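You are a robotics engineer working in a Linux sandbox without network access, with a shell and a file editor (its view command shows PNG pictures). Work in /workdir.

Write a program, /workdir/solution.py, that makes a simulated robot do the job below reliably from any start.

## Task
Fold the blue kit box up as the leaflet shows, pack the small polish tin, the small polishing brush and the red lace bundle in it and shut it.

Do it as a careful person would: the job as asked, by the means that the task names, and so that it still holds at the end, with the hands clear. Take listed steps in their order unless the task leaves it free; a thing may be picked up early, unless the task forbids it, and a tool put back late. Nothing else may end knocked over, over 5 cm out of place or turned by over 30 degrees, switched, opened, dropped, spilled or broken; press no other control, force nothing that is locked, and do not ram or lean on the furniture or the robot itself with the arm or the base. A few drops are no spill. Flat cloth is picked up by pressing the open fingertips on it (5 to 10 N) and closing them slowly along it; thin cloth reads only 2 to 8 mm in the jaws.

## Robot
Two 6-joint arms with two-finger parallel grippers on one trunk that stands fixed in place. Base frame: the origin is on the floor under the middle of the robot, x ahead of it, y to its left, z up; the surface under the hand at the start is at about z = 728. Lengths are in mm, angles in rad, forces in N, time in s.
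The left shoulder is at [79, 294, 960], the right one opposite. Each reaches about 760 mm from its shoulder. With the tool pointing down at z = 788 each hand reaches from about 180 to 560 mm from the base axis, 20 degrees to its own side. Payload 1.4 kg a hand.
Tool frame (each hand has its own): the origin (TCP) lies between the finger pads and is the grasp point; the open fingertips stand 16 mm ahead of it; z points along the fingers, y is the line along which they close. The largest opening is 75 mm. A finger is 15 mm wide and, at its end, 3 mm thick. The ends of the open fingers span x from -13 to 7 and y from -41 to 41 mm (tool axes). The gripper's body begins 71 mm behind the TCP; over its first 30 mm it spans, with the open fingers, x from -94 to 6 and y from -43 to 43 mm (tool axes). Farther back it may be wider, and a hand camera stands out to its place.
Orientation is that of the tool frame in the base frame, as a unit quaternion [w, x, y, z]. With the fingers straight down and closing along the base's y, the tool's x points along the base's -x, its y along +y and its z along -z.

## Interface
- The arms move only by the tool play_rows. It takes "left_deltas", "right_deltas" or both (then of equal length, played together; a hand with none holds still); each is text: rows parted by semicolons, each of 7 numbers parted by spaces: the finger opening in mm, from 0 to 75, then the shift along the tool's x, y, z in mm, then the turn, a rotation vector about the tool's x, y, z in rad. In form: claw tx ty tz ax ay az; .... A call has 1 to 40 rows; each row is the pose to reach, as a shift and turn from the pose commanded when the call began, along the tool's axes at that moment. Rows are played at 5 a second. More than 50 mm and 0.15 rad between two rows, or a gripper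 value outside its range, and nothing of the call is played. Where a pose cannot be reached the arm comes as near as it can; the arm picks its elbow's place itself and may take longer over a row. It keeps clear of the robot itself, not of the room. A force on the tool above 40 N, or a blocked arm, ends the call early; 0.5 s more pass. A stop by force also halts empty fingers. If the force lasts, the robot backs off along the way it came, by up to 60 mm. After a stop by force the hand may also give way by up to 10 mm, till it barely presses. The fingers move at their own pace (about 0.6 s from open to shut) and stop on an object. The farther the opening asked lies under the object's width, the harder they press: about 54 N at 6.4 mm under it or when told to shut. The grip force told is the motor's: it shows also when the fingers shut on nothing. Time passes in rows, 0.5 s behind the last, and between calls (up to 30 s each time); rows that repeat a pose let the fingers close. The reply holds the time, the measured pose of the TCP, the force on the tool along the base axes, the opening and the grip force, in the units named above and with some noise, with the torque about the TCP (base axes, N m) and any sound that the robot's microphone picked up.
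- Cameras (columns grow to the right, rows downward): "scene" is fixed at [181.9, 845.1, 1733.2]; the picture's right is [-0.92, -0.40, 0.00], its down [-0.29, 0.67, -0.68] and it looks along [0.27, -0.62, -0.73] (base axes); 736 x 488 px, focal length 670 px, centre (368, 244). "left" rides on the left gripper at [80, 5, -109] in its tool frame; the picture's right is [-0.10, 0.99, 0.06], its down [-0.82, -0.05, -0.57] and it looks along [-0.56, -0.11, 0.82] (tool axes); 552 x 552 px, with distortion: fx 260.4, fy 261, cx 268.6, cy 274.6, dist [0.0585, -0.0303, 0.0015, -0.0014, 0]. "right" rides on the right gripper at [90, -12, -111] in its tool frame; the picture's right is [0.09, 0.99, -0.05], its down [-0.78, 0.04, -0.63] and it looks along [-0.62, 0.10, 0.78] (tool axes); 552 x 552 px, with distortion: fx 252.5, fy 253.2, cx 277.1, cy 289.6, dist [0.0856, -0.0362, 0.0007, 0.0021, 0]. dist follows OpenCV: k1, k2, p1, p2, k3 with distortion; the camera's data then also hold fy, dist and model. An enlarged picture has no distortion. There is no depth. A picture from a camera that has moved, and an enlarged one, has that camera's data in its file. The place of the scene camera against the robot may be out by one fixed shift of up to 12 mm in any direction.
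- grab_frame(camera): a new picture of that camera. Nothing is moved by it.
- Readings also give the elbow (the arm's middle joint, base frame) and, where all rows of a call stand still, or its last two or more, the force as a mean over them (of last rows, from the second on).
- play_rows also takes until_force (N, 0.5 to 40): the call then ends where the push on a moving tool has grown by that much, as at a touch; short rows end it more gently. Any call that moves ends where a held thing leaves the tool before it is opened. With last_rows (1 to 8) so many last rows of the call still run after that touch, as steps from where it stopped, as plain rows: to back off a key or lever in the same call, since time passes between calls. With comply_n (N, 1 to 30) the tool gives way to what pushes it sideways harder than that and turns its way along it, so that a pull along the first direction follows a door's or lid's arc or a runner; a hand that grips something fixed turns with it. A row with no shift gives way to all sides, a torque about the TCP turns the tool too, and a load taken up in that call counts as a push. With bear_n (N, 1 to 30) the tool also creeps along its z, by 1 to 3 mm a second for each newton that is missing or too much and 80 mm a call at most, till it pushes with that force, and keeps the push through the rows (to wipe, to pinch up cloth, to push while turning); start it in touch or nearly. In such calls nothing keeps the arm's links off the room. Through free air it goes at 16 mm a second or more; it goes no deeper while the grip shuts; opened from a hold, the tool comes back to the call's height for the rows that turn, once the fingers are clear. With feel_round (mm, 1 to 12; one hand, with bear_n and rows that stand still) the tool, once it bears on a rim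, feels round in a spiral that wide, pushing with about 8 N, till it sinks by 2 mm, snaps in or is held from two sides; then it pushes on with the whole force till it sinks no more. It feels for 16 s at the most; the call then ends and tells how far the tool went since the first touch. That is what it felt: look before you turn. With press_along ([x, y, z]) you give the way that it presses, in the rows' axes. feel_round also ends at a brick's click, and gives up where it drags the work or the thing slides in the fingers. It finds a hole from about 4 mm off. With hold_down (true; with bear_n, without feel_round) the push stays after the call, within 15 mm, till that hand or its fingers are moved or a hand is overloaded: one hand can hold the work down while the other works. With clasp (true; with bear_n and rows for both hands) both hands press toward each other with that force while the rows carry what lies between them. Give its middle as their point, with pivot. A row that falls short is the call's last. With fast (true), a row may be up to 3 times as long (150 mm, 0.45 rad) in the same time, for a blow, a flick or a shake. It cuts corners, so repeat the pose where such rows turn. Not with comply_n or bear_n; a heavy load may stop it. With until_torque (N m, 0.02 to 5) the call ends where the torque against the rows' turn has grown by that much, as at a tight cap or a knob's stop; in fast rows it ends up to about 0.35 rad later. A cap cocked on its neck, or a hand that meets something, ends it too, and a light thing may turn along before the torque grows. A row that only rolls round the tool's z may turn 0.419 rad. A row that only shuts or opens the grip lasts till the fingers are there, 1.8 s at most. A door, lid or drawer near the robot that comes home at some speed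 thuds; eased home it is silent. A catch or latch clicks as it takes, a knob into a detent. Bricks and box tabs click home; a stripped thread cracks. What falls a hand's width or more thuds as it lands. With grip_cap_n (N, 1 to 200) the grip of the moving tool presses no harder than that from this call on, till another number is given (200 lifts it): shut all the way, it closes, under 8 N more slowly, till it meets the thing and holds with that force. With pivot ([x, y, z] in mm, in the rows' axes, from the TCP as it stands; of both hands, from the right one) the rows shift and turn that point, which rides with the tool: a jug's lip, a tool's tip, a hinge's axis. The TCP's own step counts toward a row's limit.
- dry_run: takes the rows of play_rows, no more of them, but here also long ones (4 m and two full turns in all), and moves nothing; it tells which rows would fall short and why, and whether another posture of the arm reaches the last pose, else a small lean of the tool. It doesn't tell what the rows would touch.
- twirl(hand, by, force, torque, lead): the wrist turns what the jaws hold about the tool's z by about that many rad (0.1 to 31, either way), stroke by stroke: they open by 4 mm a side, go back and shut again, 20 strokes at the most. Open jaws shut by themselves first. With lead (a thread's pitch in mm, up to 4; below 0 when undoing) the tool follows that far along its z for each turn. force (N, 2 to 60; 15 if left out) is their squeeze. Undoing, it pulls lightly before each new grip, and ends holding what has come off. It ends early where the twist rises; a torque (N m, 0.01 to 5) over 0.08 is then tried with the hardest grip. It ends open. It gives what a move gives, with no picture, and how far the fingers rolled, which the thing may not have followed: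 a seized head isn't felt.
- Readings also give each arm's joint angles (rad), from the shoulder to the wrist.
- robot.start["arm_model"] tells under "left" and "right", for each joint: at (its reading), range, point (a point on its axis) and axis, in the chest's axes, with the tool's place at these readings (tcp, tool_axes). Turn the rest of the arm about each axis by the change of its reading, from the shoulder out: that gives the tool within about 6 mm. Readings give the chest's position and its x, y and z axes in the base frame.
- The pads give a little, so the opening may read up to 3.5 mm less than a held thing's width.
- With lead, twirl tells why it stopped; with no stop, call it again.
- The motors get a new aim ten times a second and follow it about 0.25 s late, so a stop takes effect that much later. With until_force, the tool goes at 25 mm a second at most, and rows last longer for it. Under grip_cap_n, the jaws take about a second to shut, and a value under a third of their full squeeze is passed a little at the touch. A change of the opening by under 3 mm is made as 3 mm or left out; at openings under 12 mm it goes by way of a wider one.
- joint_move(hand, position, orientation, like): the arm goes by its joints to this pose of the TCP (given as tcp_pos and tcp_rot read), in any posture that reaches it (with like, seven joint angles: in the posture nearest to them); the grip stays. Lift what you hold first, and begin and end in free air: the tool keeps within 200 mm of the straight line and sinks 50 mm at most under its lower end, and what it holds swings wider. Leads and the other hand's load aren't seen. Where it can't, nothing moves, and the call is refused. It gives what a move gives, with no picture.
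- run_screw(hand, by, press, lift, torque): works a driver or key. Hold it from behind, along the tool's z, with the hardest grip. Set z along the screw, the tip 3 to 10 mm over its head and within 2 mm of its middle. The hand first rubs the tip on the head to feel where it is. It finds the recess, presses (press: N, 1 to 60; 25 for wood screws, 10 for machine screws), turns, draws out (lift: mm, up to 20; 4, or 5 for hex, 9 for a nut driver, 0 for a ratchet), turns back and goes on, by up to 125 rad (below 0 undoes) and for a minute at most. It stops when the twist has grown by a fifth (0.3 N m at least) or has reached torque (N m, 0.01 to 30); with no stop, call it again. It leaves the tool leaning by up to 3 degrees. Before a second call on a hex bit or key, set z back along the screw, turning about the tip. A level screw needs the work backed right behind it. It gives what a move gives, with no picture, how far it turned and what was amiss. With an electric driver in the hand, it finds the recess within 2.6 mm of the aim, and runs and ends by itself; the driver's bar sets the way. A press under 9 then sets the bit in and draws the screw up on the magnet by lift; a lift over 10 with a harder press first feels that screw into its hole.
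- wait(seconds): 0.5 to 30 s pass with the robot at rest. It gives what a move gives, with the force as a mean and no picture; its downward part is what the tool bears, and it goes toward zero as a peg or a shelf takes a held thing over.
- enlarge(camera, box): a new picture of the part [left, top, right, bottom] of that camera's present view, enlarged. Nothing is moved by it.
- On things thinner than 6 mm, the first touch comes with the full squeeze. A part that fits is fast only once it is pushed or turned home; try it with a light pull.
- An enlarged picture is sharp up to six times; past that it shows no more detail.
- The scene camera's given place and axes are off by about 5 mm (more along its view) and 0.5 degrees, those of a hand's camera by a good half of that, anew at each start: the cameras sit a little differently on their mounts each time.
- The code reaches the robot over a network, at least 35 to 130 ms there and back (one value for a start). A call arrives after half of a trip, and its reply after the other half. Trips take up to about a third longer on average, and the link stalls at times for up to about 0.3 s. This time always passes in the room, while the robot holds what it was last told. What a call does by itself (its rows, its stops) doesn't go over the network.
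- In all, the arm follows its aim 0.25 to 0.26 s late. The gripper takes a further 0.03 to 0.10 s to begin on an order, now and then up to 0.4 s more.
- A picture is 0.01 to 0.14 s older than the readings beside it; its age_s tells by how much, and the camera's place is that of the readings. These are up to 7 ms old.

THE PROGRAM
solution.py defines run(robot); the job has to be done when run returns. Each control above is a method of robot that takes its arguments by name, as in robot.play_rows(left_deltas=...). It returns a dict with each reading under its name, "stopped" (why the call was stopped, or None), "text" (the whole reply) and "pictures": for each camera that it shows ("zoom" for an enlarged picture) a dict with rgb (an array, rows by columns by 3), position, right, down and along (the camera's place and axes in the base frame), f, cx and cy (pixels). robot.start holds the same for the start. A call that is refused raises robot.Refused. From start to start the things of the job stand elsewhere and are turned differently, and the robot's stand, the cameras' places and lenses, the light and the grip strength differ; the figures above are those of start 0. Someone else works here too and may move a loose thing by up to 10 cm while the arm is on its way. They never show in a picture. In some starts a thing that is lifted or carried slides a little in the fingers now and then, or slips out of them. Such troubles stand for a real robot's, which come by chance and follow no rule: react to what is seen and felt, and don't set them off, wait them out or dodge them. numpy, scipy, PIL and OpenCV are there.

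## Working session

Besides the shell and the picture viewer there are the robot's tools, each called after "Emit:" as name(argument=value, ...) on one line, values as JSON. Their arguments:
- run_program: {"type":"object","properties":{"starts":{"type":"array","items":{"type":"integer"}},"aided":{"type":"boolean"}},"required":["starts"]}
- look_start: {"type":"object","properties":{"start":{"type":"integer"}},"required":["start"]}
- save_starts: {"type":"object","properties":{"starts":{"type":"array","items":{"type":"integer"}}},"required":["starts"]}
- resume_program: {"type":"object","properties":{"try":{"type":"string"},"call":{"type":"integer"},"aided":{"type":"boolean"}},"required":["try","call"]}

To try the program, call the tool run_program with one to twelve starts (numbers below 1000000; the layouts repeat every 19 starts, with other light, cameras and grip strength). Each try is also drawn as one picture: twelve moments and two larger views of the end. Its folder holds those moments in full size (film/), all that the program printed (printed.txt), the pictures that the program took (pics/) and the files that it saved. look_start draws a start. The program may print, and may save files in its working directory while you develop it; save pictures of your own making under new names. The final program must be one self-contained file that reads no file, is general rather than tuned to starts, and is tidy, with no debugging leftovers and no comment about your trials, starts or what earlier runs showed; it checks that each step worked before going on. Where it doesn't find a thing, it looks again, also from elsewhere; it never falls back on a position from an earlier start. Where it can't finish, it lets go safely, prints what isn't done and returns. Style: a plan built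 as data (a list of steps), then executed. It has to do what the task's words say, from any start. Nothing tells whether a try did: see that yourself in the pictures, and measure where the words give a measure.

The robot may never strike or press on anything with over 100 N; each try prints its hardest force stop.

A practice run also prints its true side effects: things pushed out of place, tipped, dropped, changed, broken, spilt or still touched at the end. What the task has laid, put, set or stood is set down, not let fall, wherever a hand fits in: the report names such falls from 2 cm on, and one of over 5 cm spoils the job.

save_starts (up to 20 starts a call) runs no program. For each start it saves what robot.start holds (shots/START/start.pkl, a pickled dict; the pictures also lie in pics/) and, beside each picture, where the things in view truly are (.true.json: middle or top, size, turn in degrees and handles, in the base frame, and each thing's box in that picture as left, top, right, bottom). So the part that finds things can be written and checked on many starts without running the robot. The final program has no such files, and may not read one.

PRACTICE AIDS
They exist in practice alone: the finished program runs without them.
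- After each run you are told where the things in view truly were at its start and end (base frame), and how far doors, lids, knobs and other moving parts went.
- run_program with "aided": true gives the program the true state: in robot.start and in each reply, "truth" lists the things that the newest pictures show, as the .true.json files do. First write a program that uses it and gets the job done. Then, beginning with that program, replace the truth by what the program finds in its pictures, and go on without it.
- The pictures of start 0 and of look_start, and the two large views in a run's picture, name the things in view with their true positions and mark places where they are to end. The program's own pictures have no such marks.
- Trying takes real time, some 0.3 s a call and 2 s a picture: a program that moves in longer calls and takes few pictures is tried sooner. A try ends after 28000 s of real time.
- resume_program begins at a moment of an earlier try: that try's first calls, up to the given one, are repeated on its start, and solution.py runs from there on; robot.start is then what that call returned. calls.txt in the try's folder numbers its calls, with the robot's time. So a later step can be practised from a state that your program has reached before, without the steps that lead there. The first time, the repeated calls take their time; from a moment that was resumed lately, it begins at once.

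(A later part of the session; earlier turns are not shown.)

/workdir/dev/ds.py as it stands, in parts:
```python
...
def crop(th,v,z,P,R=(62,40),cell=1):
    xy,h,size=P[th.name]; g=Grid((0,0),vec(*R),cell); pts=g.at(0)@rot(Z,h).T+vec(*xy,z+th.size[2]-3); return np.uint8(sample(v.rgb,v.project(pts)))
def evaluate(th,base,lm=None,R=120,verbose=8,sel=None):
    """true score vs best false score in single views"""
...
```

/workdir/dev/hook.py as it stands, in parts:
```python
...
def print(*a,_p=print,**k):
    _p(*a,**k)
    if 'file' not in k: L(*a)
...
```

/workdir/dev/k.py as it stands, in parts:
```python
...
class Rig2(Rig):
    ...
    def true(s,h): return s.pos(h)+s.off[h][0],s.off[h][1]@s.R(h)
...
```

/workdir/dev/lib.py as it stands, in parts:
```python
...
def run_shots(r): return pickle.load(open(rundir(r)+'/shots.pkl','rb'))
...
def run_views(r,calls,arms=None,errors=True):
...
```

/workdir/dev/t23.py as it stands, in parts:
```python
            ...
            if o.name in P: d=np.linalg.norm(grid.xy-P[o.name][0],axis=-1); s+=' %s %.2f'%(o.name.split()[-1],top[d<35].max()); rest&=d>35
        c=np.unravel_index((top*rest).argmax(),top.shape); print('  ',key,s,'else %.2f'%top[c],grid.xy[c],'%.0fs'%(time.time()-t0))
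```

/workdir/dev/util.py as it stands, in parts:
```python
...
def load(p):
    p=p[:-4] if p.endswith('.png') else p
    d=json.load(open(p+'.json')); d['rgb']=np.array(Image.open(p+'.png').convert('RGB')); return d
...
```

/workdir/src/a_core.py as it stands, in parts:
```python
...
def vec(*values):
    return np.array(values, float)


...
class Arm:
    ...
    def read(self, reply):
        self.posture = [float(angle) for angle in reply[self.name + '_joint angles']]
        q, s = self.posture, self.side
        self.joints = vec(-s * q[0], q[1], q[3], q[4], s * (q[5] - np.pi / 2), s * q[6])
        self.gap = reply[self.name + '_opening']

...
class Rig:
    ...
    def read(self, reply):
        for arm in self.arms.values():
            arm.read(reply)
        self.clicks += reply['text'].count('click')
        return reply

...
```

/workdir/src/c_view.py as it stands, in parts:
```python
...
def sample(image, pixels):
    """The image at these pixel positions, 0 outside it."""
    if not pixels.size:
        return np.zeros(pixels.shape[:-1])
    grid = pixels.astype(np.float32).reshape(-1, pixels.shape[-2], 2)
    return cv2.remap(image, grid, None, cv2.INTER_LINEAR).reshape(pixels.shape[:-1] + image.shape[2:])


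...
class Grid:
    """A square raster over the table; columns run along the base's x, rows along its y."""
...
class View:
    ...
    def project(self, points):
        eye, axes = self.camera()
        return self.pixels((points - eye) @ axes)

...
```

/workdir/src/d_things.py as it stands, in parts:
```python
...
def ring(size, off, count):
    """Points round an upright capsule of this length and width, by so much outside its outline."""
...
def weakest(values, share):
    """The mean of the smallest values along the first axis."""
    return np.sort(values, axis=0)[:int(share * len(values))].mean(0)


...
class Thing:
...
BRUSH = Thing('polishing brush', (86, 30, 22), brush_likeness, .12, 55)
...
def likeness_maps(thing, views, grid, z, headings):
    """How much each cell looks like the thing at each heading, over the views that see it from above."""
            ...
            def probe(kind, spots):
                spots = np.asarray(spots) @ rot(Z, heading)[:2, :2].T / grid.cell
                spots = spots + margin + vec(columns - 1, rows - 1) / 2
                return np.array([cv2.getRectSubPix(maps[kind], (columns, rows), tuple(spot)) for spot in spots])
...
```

Emit:
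save_starts(starts=[1039,1040,1041,1042,1043,1044,1045,1046,1047,1048,1049,1050,1051,1052,1053,1054,1055,1056,1057,1058])

```text
shots/1039: start.pkl, pics/000_scene.true.json, pics/000_right.true.json, pics/000_left.true.json
shots/1040: start.pkl, pics/000_scene.true.json, pics/000_right.true.json, pics/000_left.true.json
shots/1041: start.pkl, pics/000_scene.true.json, pics/000_right.true.json, pics/000_left.true.json
shots/1042: start.pkl, pics/000_scene.true.json, pics/000_right.true.json, pics/000_left.true.json
shots/1043: start.pkl, pics/000_scene.true.json, pics/000_right.true.json, pics/000_left.true.json
shots/1044: start.pkl, pics/000_scene.true.json, pics/000_right.true.json, pics/000_left.true.json
shots/1045: start.pkl, pics/000_scene.true.json, pics/000_right.true.json, pics/000_left.true.json
shots/1046: start.pkl, pics/000_scene.true.json, pics/000_right.true.json, pics/000_left.true.json
shots/1047: start.pkl, pics/000_scene.true.json, pics/000_right.true.json, pics/000_left.true.json
shots/1048: start.pkl, pics/000_scene.true.json, pics/000_right.true.json, pics/000_left.true.json
shots/1049: start.pkl, pics/000_scene.true.json, pics/000_right.true.json, pics/000_left.true.json
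shots/1050: start.pkl, pics/000_scene.true.json, pics/000_right.true.json, pics/000_left.true.json
shots/1051: start.pkl, pics/000_scene.true.json, pics/000_right.true.json, pics/000_left.true.json
shots/1052: start.pkl, pics/000_scene.true.json, pics/000_right.true.json, pics/000_left.true.json
shots/1053: start.pkl, pics/000_scene.true.json, pics/000_right.true.json, pics/000_left.true.json
shots/1054: start.pkl, pics/000_scene.true.json, pics/000_right.true.json, pics/000_left.true.json
shots/1055: start.pkl, pics/000_scene.true.json, pics/000_right.true.json, pics/000_left.true.json
shots/1056: start.pkl, pics/000_scene.true.json, pics/000_right.true.json, pics/000_left.true.json
shots/1057: start.pkl, pics/000_scene.true.json, pics/000_right.true.json, pics/000_left.true.json
shots/1058: start.pkl, pics/000_scene.true.json, pics/000_right.true.json, pics/000_left.true.json
```

```bash
cd /workdir; python3 - <<'EOF'
import json,glob
for f in glob.glob('/workdir/shots/305/pics/*.true.json'):
    T=json.load(open(f)); T=T if isinstance(T,list) else T.get('things',T)
    for t in T:
        if 'brush' in t['name']: print(f[-20:],t)
EOF
cat dev/t22.py | head -40
```

```text
/000_scene.true.json {'name': 'small polishing brush', 'centre': [595.0, 180.0, 734.0], 'size': [86.0, 30.0, 22.0], 'yaw': -62.0, 'tilt': 0, 'foot_top_z': [723.0, 745.0], 'box': [408, 158, 442, 181]}
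/000_right.true.json {'name': 'small polishing brush', 'centre': [595.0, 180.0, 734.0], 'size': [86.0, 30.0, 22.0], 'yaw': -62.0, 'tilt': 0, 'foot_top_z': [723.0, 745.0], 'box': [357, 334, 398, 357]}
s/000_left.true.json {'name': 'small polishing brush', 'centre': [595.0, 180.0, 734.0], 'size': [86.0, 30.0, 22.0], 'yaw': -62.0, 'tilt': 0, 'foot_top_z': [723.0, 745.0], 'box': [271, 307, 315, 335]}
exec(open('/workdir/dev/ds.py').read())
def make(i=4,o=4,wd=.3,wr=3,wy=1.5,cl=.24,cap=.4,share=.5,pen=.2,wood=1,busy=3,t0=0):
    def f(probe,size):
        inner,outer=(np.array([w*probe(k,ring(size,d,24)) for k,w in (('light',1),('red',wr),('yellow',wy))]) for d in (-i,o))
        step=inner-outer; tone=step[1:].mean(1,keepdims=True); tone/=np.linalg.norm(tone,axis=0)+1e-6
        e=np.minimum(np.maximum(step[0],-wd*step[0]),cl)+np.minimum((step[1:]*tone).sum(0),cap)
        inn=inner[1:]; spread=np.abs(inn-inn.mean(1,keepdims=True)).sum(0).mean(0)
        return weakest(e,share)-pen*spread-wood*np.maximum(weakest(probe('tint',ring(size,-5,12)),.6)-t0,0)-busy*weakest(probe('busy',ring(size,-13,10)),.6)
    return replace(BRUSH,likeness=f)
if __name__=='__main__':
    for kw in eval(sys.argv[1]): print(kw,end=' '); evaluate(make(**kw),BRUSH,verbose=int(sys.argv[2]))
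```

```bash
cd /workdir/dev && cat > t41.py <<'EOF'
"""crops of each thing in all saved starts"""
import json,glob,sys,cv2,numpy as np,collections
from PIL import Image
ST=sorted(int(p.split('/')[-1]) for p in glob.glob('/workdir/shots/*'))
for key in 'brush','tin','lace':
    ims=[]; sizes=collections.Counter()
    for n in ST:
        best=None
        for f in glob.glob(f'/workdir/shots/{n}/pics/*.true.json'):
            T=json.load(open(f)); T=T if isinstance(T,list) else T.get('things',T)
            for t in T:
                if key in t['name'] and 'goal' not in t['name']:
                    l,u,r,b=t['box']; a=(r-l)*(b-u)
                    if not best or a>best[0]: best=a,f,t
        if not best: continue
        _,f,t=best; sizes[str((t['size'],t.get('tilt')))]+=1; l,u,r,b=t['box']; s=max(r-l,b-u)*.7; cx,cy=(l+r)/2,(u+b)/2
        im=np.array(Image.open(f.replace('.true.json','.png')).convert('RGB').crop((cx-s,cy-s,cx+s,cy+s)).resize((100,100),Image.BICUBIC))
        cv2.putText(im,str(n),(2,11),0,.4,(255,255,0)); ims.append(im)
    print(key,len(ims),sizes); ims+=[ims[0]*0]*(-len(ims)%13)
    Image.fromarray(np.vstack([np.hstack(ims[i:i+13]) for i in range(0,len(ims),13)])).save(f'/workdir/pics/all_{key}.png')
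EOF
python3 t41.py
```

```text
Traceback (most recent call last):
  File "/workdir/dev/t41.py", line 13, in <module>
    l,u,r,b=t['box']; a=(r-l)*(b-u)
            ~^^^^^^^
KeyError: 'box'
```

View /workdir/pics/all_brush.png

```text
The path /workdir/pics/all_brush.png does not exist. Please provide a valid path.
```

View /workdir/pics/all_tin.png

```text
The path /workdir/pics/all_tin.png does not exist. Please provide a valid path.
```

View /workdir/pics/all_lace.png

```text
The path /workdir/pics/all_lace.png does not exist. Please provide a valid path.
```

```bash
cd /workdir/dev && sed -i "s/and 'goal' not in t\['name'\]:/and 'goal' not in t['name'] and 'box' in t:/" t41.py && python3 t41.py
```

```text
brush 117 Counter({'([86.0, 30.0, 22.0], 0)': 117})
tin 117 Counter({'([51.0, 51.0, 19.0], 0)': 117})
lace 117 Counter({'([80.0, 27.0, 18.0], 0)': 117})
```

View /workdir/pics/all_brush.png

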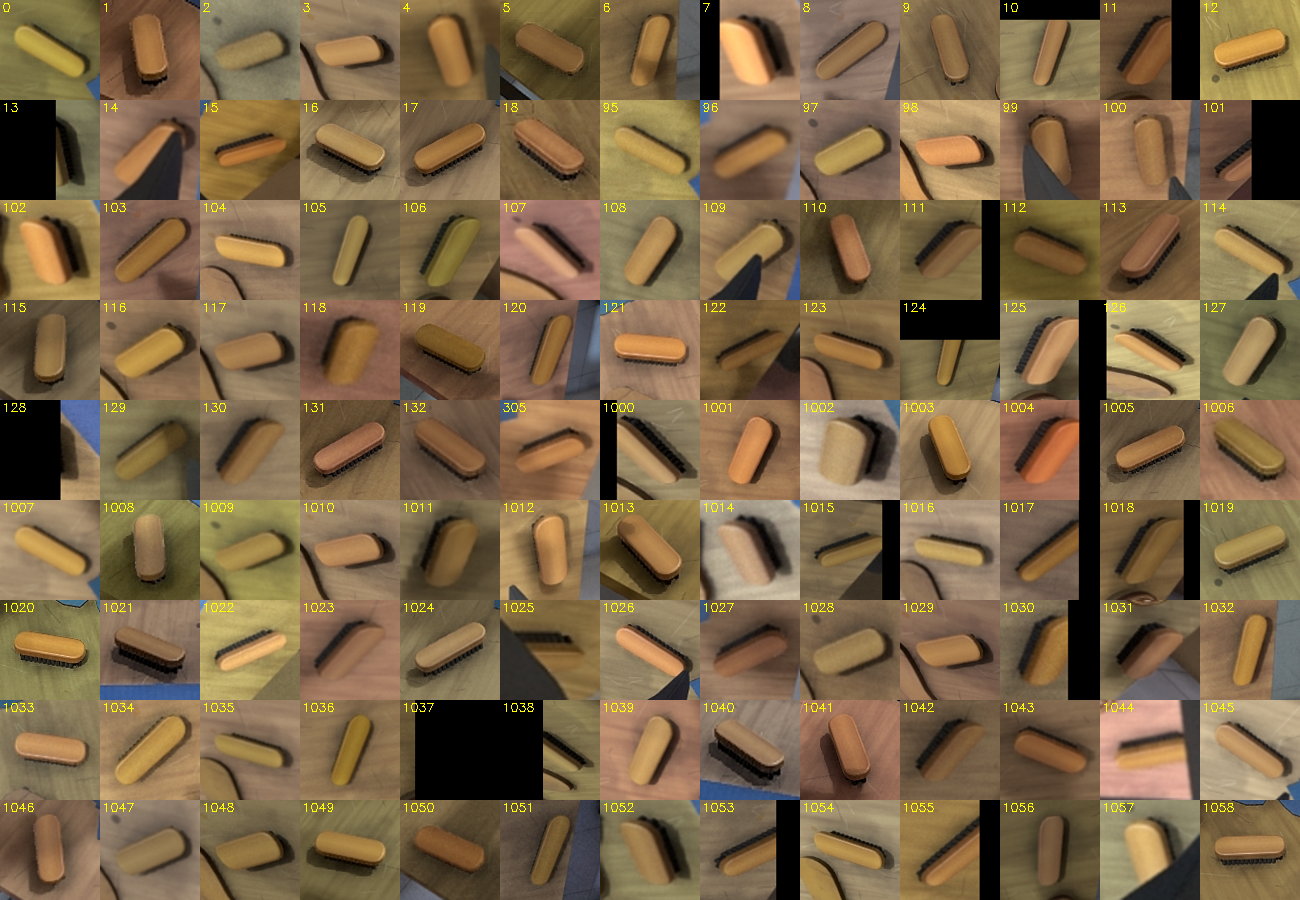

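View /workdir/pics/all_tin.png

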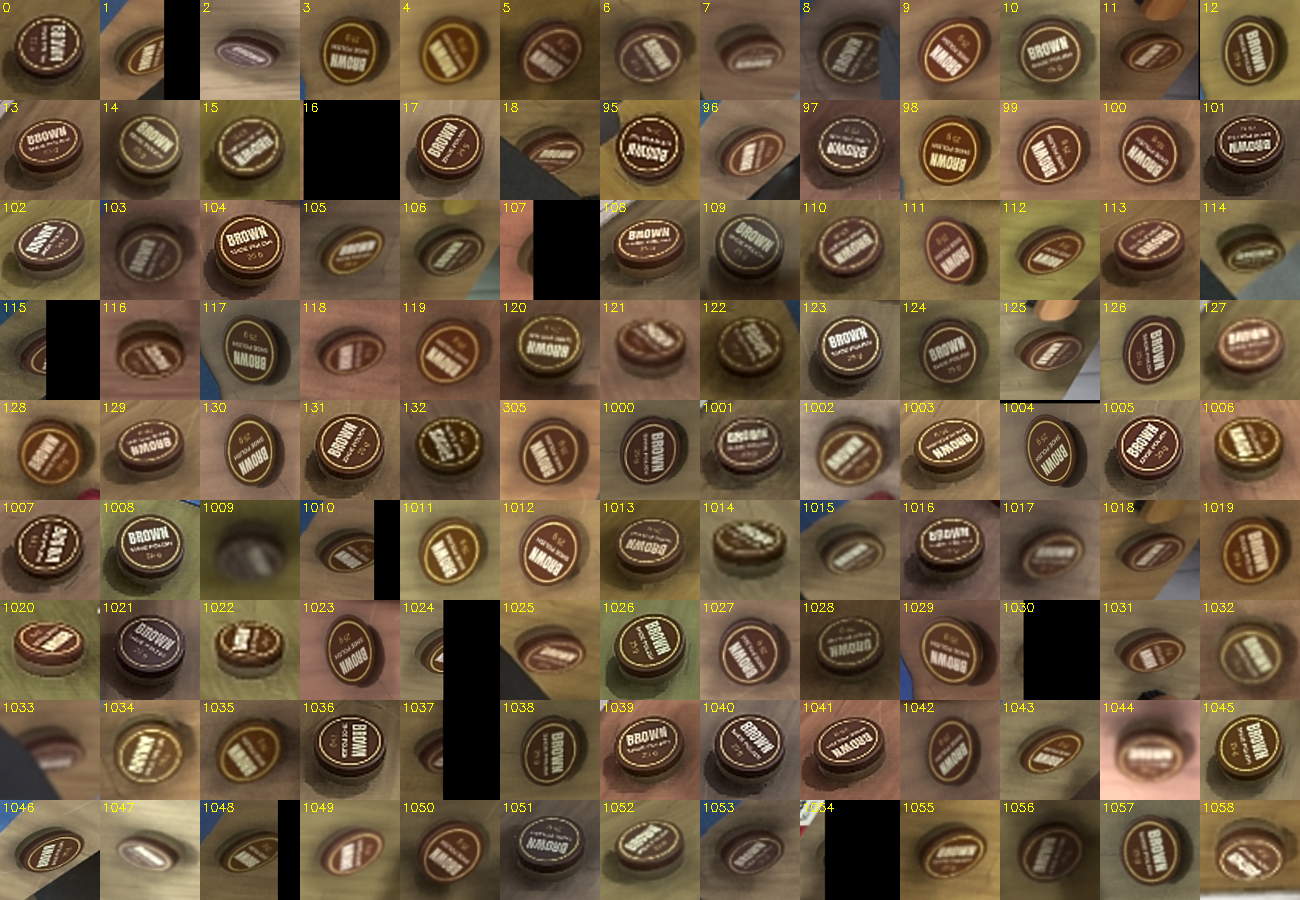

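View /workdir/pics/all_lace.png

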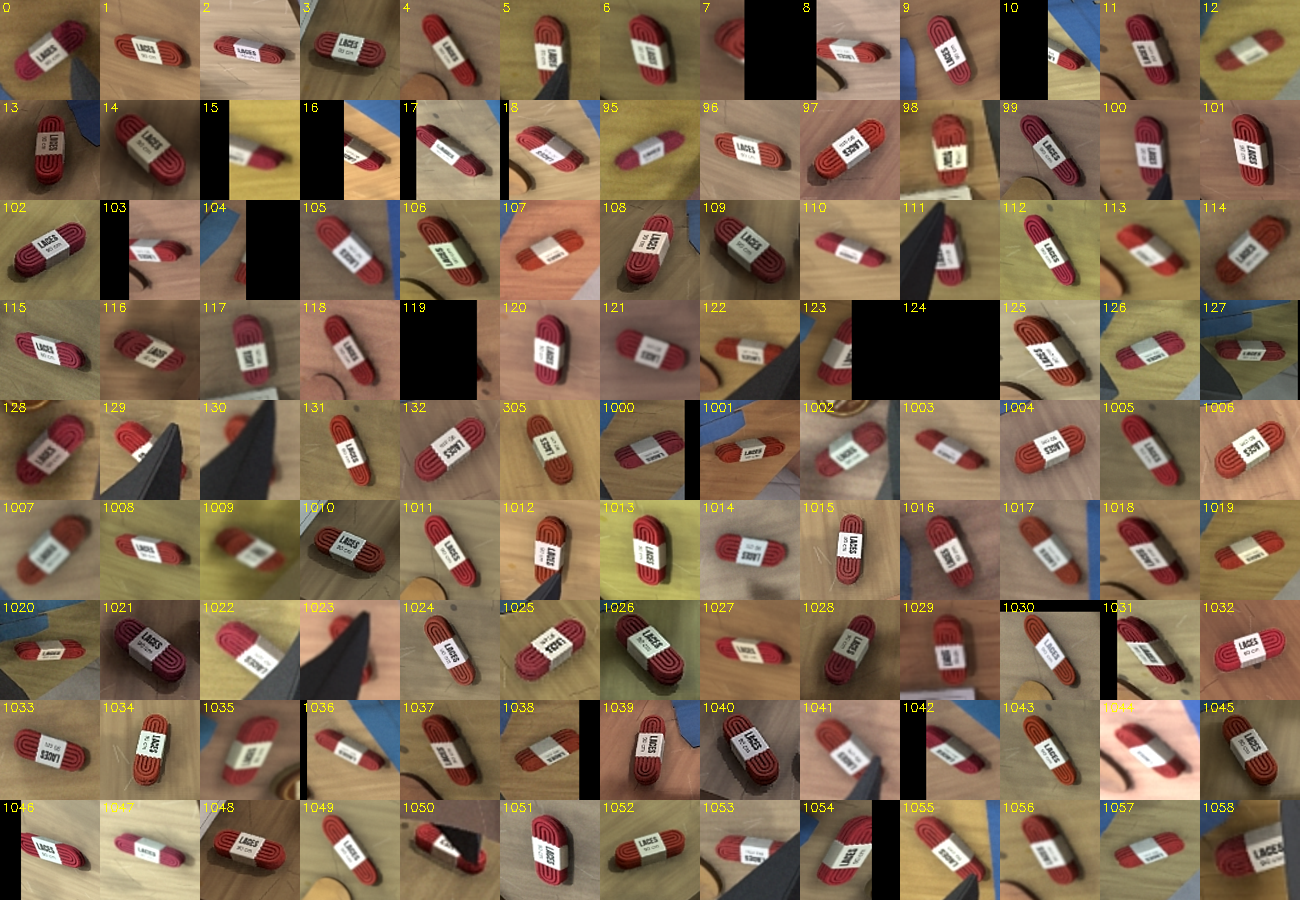

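```bash
cd /workdir; ls runs/079_start305/pics | grep png | head -20 | tr '\n' ' '; echo; ls runs/082_start305/pics | head -8| tr '\n' ' '; cat > solution.py <<'EOF'
def run(robot):
    print(robot.start['text'][:400])
    robot.grab_frame(camera='left')
EOF
```

```text
000_left.png 000_right.png 000_scene.png 002_left.png 003_right.png 006_left.png 007_right.png 010_left.png 011_right.png 013_left.png 014_right.png 017_left.png 018_right.png 020_left.png 021_right.png 024_left.png 040_left.png 041_right.png 043_left.png 044_right.png 
029_left.json 029_left.png 030_right.json 030_right.png 032_left.json 032_left.png 033_right.json 033_right.png 
```

```bash
cd /workdir && python3 - <<'EOF'
from PIL import Image
import glob,json
fs=[sorted(glob.glob('runs/079_start305/pics/*left.png'))[7],sorted(glob.glob('runs/080_start305/pics/*left.png'))[7]]+glob.glob('runs/082_start305/pics/000_left.png')+glob.glob('runs/083_start305/pics/000_left.png')
im=Image.new('RGB',(552*2,552*((len(fs)+1)//2)))
for i,f in enumerate(fs): print(f,json.load(open(f[:-4]+'.json'))['position']); im.paste(Image.open(f),(552*(i%2),552*(i//2)))
im.save('pics/s.png')
EOF
```

```text
runs/079_start305/pics/024_left.png [521.3, 236.0, 921.6]
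runs/080_start305/pics/024_left.png [522.2, 235.2, 928.4]
```

View /workdir/pics/s.png

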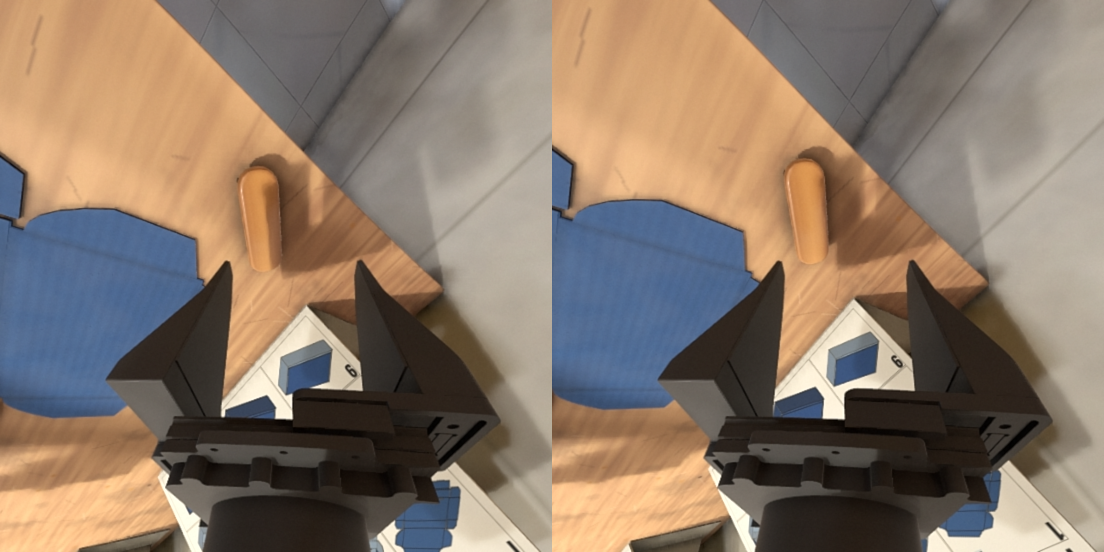

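Emit:
resume_program(try="079_start305", call=22)

```text
start 305: the program ran to its end; ended at 61 s after 1 calls; force stops 0; side effects: none; picture: runs/087_start305/film.png
truly, at the start (base frame, mm): blue kit box middle [324.0, 42.0, 725.0], turned -97.0 degrees; small polish tin middle [360.0, 237.0, 733.0], turned -152.0 degrees; blue kit box inside top [326.0, 41.0, 726.0], turned -97.0 degrees; small polishing brush middle [595.0, 180.0, 734.0], turned -62.0 degrees; red lace bundle middle [331.0, -351.0, 732.0], turned 87.0 degrees; blue kit box left side middle [338.0, 160.0, 725.0], turned to 0.0 degrees (shut 90.0, open 0.0); blue kit box left back ear middle [426.0, 150.0, 725.0], turned to 0.0 degrees (shut 90.0, open 0.0); blue kit box left front ear middle [246.0, 170.0, 725.0], turned to -0.0 degrees (shut 90.0, open 0.0); blue kit box right side middle [310.0, -77.0, 725.0], turned to 0.0 degrees (shut 90.0, open 0.0); blue kit box right back ear middle [398.0, -87.0, 725.0], turned to 0.0 degrees (shut 90.0, open 0.0); blue kit box right front ear middle [219.0, -66.0, 725.0], turned to -0.0 degrees (shut 90.0, open 0.0); blue kit box back wall middle [413.0, 31.0, 725.0], turned to -0.0 degrees (shut 90.0, open 0.0); blue kit box front wall middle [235.0, 52.0, 725.0], turned to -0.0 degrees (shut 90.0, open 0.0); blue kit box left lid wing middle [511.0, 129.0, 725.0], turned to 0.0 degrees (shut 90.0, open 0.0); blue kit box wall top middle [210.0, 55.0, 725.0], turned to -0.0 degrees (shut 90.0, open 0.0); blue kit box right lid wing middle [486.0, -87.0, 725.0], turned to 0.0 degrees (shut 90.0, open 0.0)
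truly, at the end (base frame, mm): blue kit box middle [324.0, 42.0, 725.0], turned -97.0 degrees; small polish tin middle [360.0, 237.0, 733.0], turned -152.0 degrees; blue kit box inside top [326.0, 41.0, 726.0], turned -97.0 degrees; small polishing brush middle [532.0, 214.0, 734.0], turned -58.0 degrees; red lace bundle middle [331.0, -351.0, 732.0], turned 87.0 degrees; blue kit box left lid wing middle [511.0, 129.0, 725.0], turned to 0.0 degrees (shut 90.0, open 0.0); blue kit box left back ear middle [426.0, 150.0, 725.0], turned to 0.0 degrees (shut 90.0, open 0.0); blue kit box lid flap middle [575.0, 13.0, 725.0], turned to 0.0 degrees (shut 90.0, open 0.0); blue kit box lid middle [496.0, 22.0, 725.0], turned to -0.0 degrees (shut 90.0, open 0.0); blue kit box back wall middle [413.0, 31.0, 725.0], turned to -0.0 degrees (shut 90.0, open 0.0); shaped foam pad middle [258.0, -422.0, 728.0], turned -41.0 degrees; blue kit box left side middle [338.0, 160.0, 725.0], turned to 0.0 degrees (shut 90.0, open 0.0); blue kit box right lid wing middle [486.0, -87.0, 725.0], turned to 0.0 degrees (shut 90.0, open 0.0); small white sole middle [287.0, -551.0, 728.0], turned -14.0 degrees; blue kit box right back ear middle [398.0, -87.0, 725.0], turned to 0.0 degrees (shut 90.0, open 0.0); blue kit box right side middle [310.0, -77.0, 725.0], turned to 0.0 degrees (shut 90.0, open 0.0)
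truly, parts that move: blue kit box left side turns from 90 (shut) to 0 (open) degrees: 0 at the start, 0 to 0 on the way, 0 at the end; blue kit box left back ear turns from 90 (shut) to 0 (open) degrees: 0 at the start, 0 to 0 on the way, 0 at the end; blue kit box left front ear turns from 90 (shut) to 0 (open) degrees: -0 at the start, -0 to -0 on the way, -0 at the end; blue kit box right side turns from 90 (shut) to 0 (open) degrees: 0 at the start, 0 to 0 on the way, 0 at the end; blue kit box right back ear turns from 90 (shut) to 0 (open) degrees: 0 at the start, 0 to 0 on the way, 0 at the end; blue kit box right front ear turns from 90 (shut) to 0 (open) degrees: -0 at the start, -0 to -0 on the way, -0 at the end; blue kit box back wall turns from 90 (shut) to 0 (open) degrees: -0 at the start, -0 to -0 on the way, -0 at the end; blue kit box front wall turns from 90 (shut) to 0 (open) degrees: -0 at the start, -0 to -0 on the way, -0 at the end
clock: 60.8
left_tcp_pos: [589.2, 180.3, 749.4]
left_tcp_rot: [0.088, 0.517, 0.839, 0.149]
left_force: [-0.4, 0.4, 2.1]
left_wrist_torque: [0.1, 0.0, 0.0]
left_opening: 58.1
left_grip_force: 0.0
left_joint angles: [0.356, 1.255, 0.0, 0.815, 0.834, 1.827, -0.778]
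left_elbow: [314.1, 205.8, 1042.0]
right_tcp_pos: [303.9, -328.7, 942.1]
right_tcp_rot: [0.013, -0.014, 1.0, 0.01]
right_force: [1.9, 0.2
```

Emit:
resume_program(try="080_start305", call=22)

```text
start 305: the program ran to its end; ended at 61 s after 1 calls; force stops 0; side effects: none; picture: runs/088_start305/film.png
truly, at the start (base frame, mm): blue kit box middle [324.0, 42.0, 725.0], turned -97.0 degrees; small polish tin middle [360.0, 237.0, 733.0], turned -152.0 degrees; blue kit box inside top [326.0, 41.0, 726.0], turned -97.0 degrees; small polishing brush middle [595.0, 180.0, 734.0], turned -62.0 degrees; red lace bundle middle [331.0, -351.0, 732.0], turned 87.0 degrees; blue kit box left side middle [338.0, 160.0, 725.0], turned to 0.0 degrees (shut 90.0, open 0.0); blue kit box left back ear middle [426.0, 150.0, 725.0], turned to 0.0 degrees (shut 90.0, open 0.0); blue kit box left front ear middle [246.0, 170.0, 725.0], turned to -0.0 degrees (shut 90.0, open 0.0); blue kit box right side middle [310.0, -77.0, 725.0], turned to 0.0 degrees (shut 90.0, open 0.0); blue kit box right back ear middle [398.0, -87.0, 725.0], turned to 0.0 degrees (shut 90.0, open 0.0); blue kit box right front ear middle [219.0, -66.0, 725.0], turned to -0.0 degrees (shut 90.0, open 0.0); blue kit box back wall middle [413.0, 31.0, 725.0], turned to -0.0 degrees (shut 90.0, open 0.0); blue kit box front wall middle [235.0, 52.0, 725.0], turned to -0.0 degrees (shut 90.0, open 0.0); blue kit box left lid wing middle [511.0, 129.0, 725.0], turned to 0.0 degrees (shut 90.0, open 0.0); blue kit box wall top middle [210.0, 55.0, 725.0], turned to -0.0 degrees (shut 90.0, open 0.0); blue kit box right lid wing middle [486.0, -87.0, 725.0], turned to 0.0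 degrees (shut 90.0, open 0.0)
truly, at the end (base frame, mm): blue kit box middle [324.0, 42.0, 725.0], turned -97.0 degrees; small polish tin middle [360.0, 237.0, 733.0], turned -152.0 degrees; blue kit box inside top [326.0, 41.0, 726.0], turned -97.0 degrees; small polishing brush middle [595.0, 180.0, 734.0], turned -62.0 degrees; red lace bundle middle [331.0, -351.0, 732.0], turned 87.0 degrees; blue kit box left lid wing middle [511.0, 129.0, 725.0], turned to 0.0 degrees (shut 90.0, open 0.0); blue kit box left back ear middle [426.0, 150.0, 725.0], turned to 0.0 degrees (shut 90.0, open 0.0); blue kit box lid flap middle [575.0, 13.0, 725.0], turned to 0.0 degrees (shut 90.0, open 0.0); blue kit box lid middle [496.0, 22.0, 725.0], turned to -0.0 degrees (shut 90.0, open 0.0); blue kit box back wall middle [413.0, 31.0, 725.0], turned to -0.0 degrees (shut 90.0, open 0.0); shaped foam pad middle [258.0, -422.0, 728.0], turned -41.0 degrees; blue kit box left side middle [338.0, 160.0, 725.0], turned to 0.0 degrees (shut 90.0, open 0.0); blue kit box right lid wing middle [486.0, -87.0, 725.0], turned to 0.0 degrees (shut 90.0, open 0.0); small white sole middle [287.0, -551.0, 728.0], turned -14.0 degrees; blue kit box right back ear middle [398.0, -87.0, 725.0], turned to 0.0 degrees (shut 90.0, open 0.0); blue kit box right side middle [310.0, -77.0, 725.0], turned to 0.0 degrees (shut 90.0, open 0.0)
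truly, parts that move: blue kit box left side turns from 90 (shut) to 0 (open) degrees: 0 at the start, 0 to 0 on the way, 0 at the end; blue kit box left back ear turns from 90 (shut) to 0 (open) degrees: 0 at the start, 0 to 0 on the way, 0 at the end; blue kit box left front ear turns from 90 (shut) to 0 (open) degrees: -0 at the start, -0 to -0 on the way, -0 at the end; blue kit box right side turns from 90 (shut) to 0 (open) degrees: 0 at the start, 0 to 0 on the way, 0 at the end; blue kit box right back ear turns from 90 (shut) to 0 (open) degrees: 0 at the start, 0 to 0 on the way, 0 at the end; blue kit box right front ear turns from 90 (shut) to 0 (open) degrees: -0 at the start, -0 to -0 on the way, -0 at the end; blue kit box back wall turns from 90 (shut) to 0 (open) degrees: -0 at the start, -0 to -0 on the way, -0 at the end; blue kit box front wall turns from 90 (shut) to 0 (open) degrees: -0 at the start, -0 to -0 on the way, -0 at the end
clock: 60.7
left_tcp_pos: [588.9, 181.4, 750.7]
left_tcp_rot: [0.088, 0.513, 0.841, 0.146]
left_force: [-1.1, 0.2, 2.8]
left_wrist_torque: [0.07, 0.05, 0.04]
left_opening: 58.1
left_grip_force: 0.0
left_joint angles: [0.353, 1.251, 0.0, 0.817, 0.836, 1.822, -0.773]
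left_elbow: [314.1, 206.8, 1043.0]
right_tcp_pos: [304.3, -329.8, 941.3]
right_tcp_rot: [0.013, -0.012, 1.0, 0.009]
right_force: [3.9,
```

```bash
cd /workdir && python3 - <<'EOF'
from PIL import Image
import glob,json
fs=[sorted(glob.glob(f'runs/{r}_start305/pics/*left.png'))[-1] for r in ('087','088')]
im=Image.new('RGB',(552*2,552))
for i,f in enumerate(fs): im.paste(Image.open(f),(552*i,0))
im.save('pics/s.png')
EOF
cat runs/087_start305/printed.txt | tail -3
```

```text
right_tcp_pos: [303.9, -328.7, 942.1]
right_tcp_rot: [0.013, -0.014, 1.0, 0.01]
right_force: [1.9, 0.2
```

View /workdir/pics/s.png

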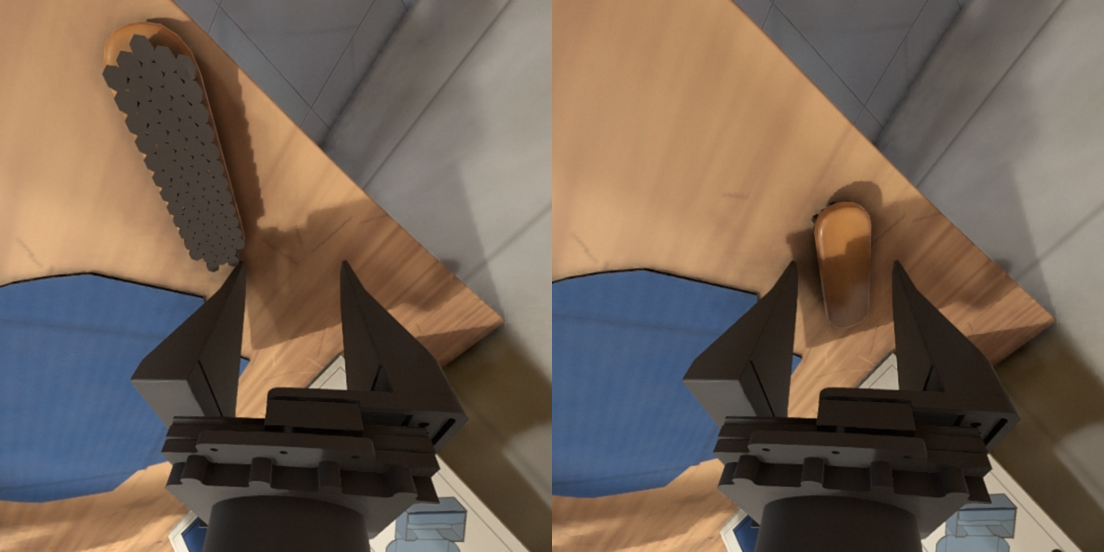

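```bash
cd /workdir/dev && cat > t42.py <<'EOF'
exec(open('/workdir/dev/ds.py').read())
S=run_shots('83'); calls=[n for n in S if 19<=n<=60]
arms,V=run_views('83',calls); xy=vec(529.8,210.3); z=V[-1].box.origin[2]
for v in V:
    p=vec(*xy,z+20)[None]; px=v.project(p)
    if sample(v.free,px)[0]>.5: print(v.n,sample(v.rgb,px[None])[0,0],'tint %.2f'%sample(v.tint,px)[0],end=' | ')
print()
def make(i=-7,o=6,share=.25,cap=.4,hue=.4,t=.45,w=.2,sd=.5,k=1):
    def f(probe,size):
        inner,outer=(np.array([probe('light',s),3*probe('red',s),1.5*probe('yellow',s)]) for s in (ring(size,i,24),ring(size,o,24)))
        darker,hs=outer[0]-inner[0],inner[1:]-outer[1:]
        usual=hs.mean(1,keepdims=True)
        edge=np.clip(darker,0,cap)+np.minimum((hs*usual).sum(0)/(np.linalg.norm(usual,axis=0)+1e-6),hue)
        return k*(weakest(edge,share)-.15*inner[1:].std(1).sum(0)-sd*inner[0].std(0))-2*np.maximum(np.abs(probe('tint',ring(size,-8,12)).mean(0)-t)-w,0)
    return replace(BRUSH,likeness=f)
if __name__=='__main__':
  for kw in eval(sys.argv[1]):
    th=make(**kw); print(kw); H=np.arange(110,135,10)
    print('  views',' '.join('%.2f'%likeness_maps(th,[v],Grid(xy,15,3),z,H).max() for v in V if v.arm.name=='left'))
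    grid=Grid((490,20),vec(310,570),3); top=likeness_maps(th,V[12:],grid,z,np.arange(0,180,10)).max(0); d=np.linalg.norm(grid.xy-xy,axis=-1)
    c=np.unravel_index((top*(d>35)).argmax(),top.shape); c0=np.unravel_index((top*(d<35)).argmax(),top.shape); print('  survey true %.2f'%top[c0],grid.xy[c0]-xy,'else %.2f'%top[c],grid.xy[c])
    rows=evaluate(th,BRUSH,verbose=0); rows.sort(key=lambda r:-r[3])
    for r in rows[:5]: print('   %-10s near %.2f false %.2f %.2f'%r[1:5],r[6])
EOF
time python3 t42.py "[{}]"
```

```text
20 [43.3 35.2 28.6] tint 0.22 | 23 [76.8 66.  57.8] tint 0.30 | 24 [72.8 62.7 56.2] tint 0.31 | 26 [84.9 74.  65.9] tint 0.34 | 29 [87.9 76.7 68.9] tint 0.37 | 30 [74.9 65.2 55.5] tint 0.27 | 32 [76.7 66.7 58. ] tint 0.30 | 35 [81.7 71.2 61.9] tint 0.30 | 36 [60.8 51.7 46.4] tint 0.30 | 45 [68.9 59.4 53.8] tint 0.32 | 47 [74.9 64.8 56.4] tint 0.32 | 48 [68.7 58.6 51.7] tint 0.30 | 50 [75.  64.7 56.4] tint 0.30 | 53 [77.8 67.  59.4] tint 0.26 | 56 [82.9 71.2 61.8] tint 0.27 | 59 [76.6 66.8 58.8] tint 0.31 | 
{}
  views 0.31 0.00 0.46 0.30 0.33 0.35 0.00 0.53 0.29 0.00 0.33 0.53
  survey true 0.35 [ 1.2 -1.3] else 0.11 [696. 314.]
108 wrong 76 true pct [-1.07, -0.86, -0.7, -0.51] false(>45) pct [0.0, 0.0, 0.05, 0.2]
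   51.106:2   near -0.63 false 0.20 0.20 [40.1 79.7]
   68.27:2    near -1.07 false 0.11 0.11 [118.1  64.7]
   68.19:30   near 0.00 false 0.08 0.08 [-88.9  49.7]
   68.20:510  near 0.00 false 0.08 0.08 [-67.9  19.7]
   68.27:8    near -0.62 false 0.08 0.08 [28.1 97.7]
real	0m20.500s
user	0m16.855s
sys	0m2.594s
```

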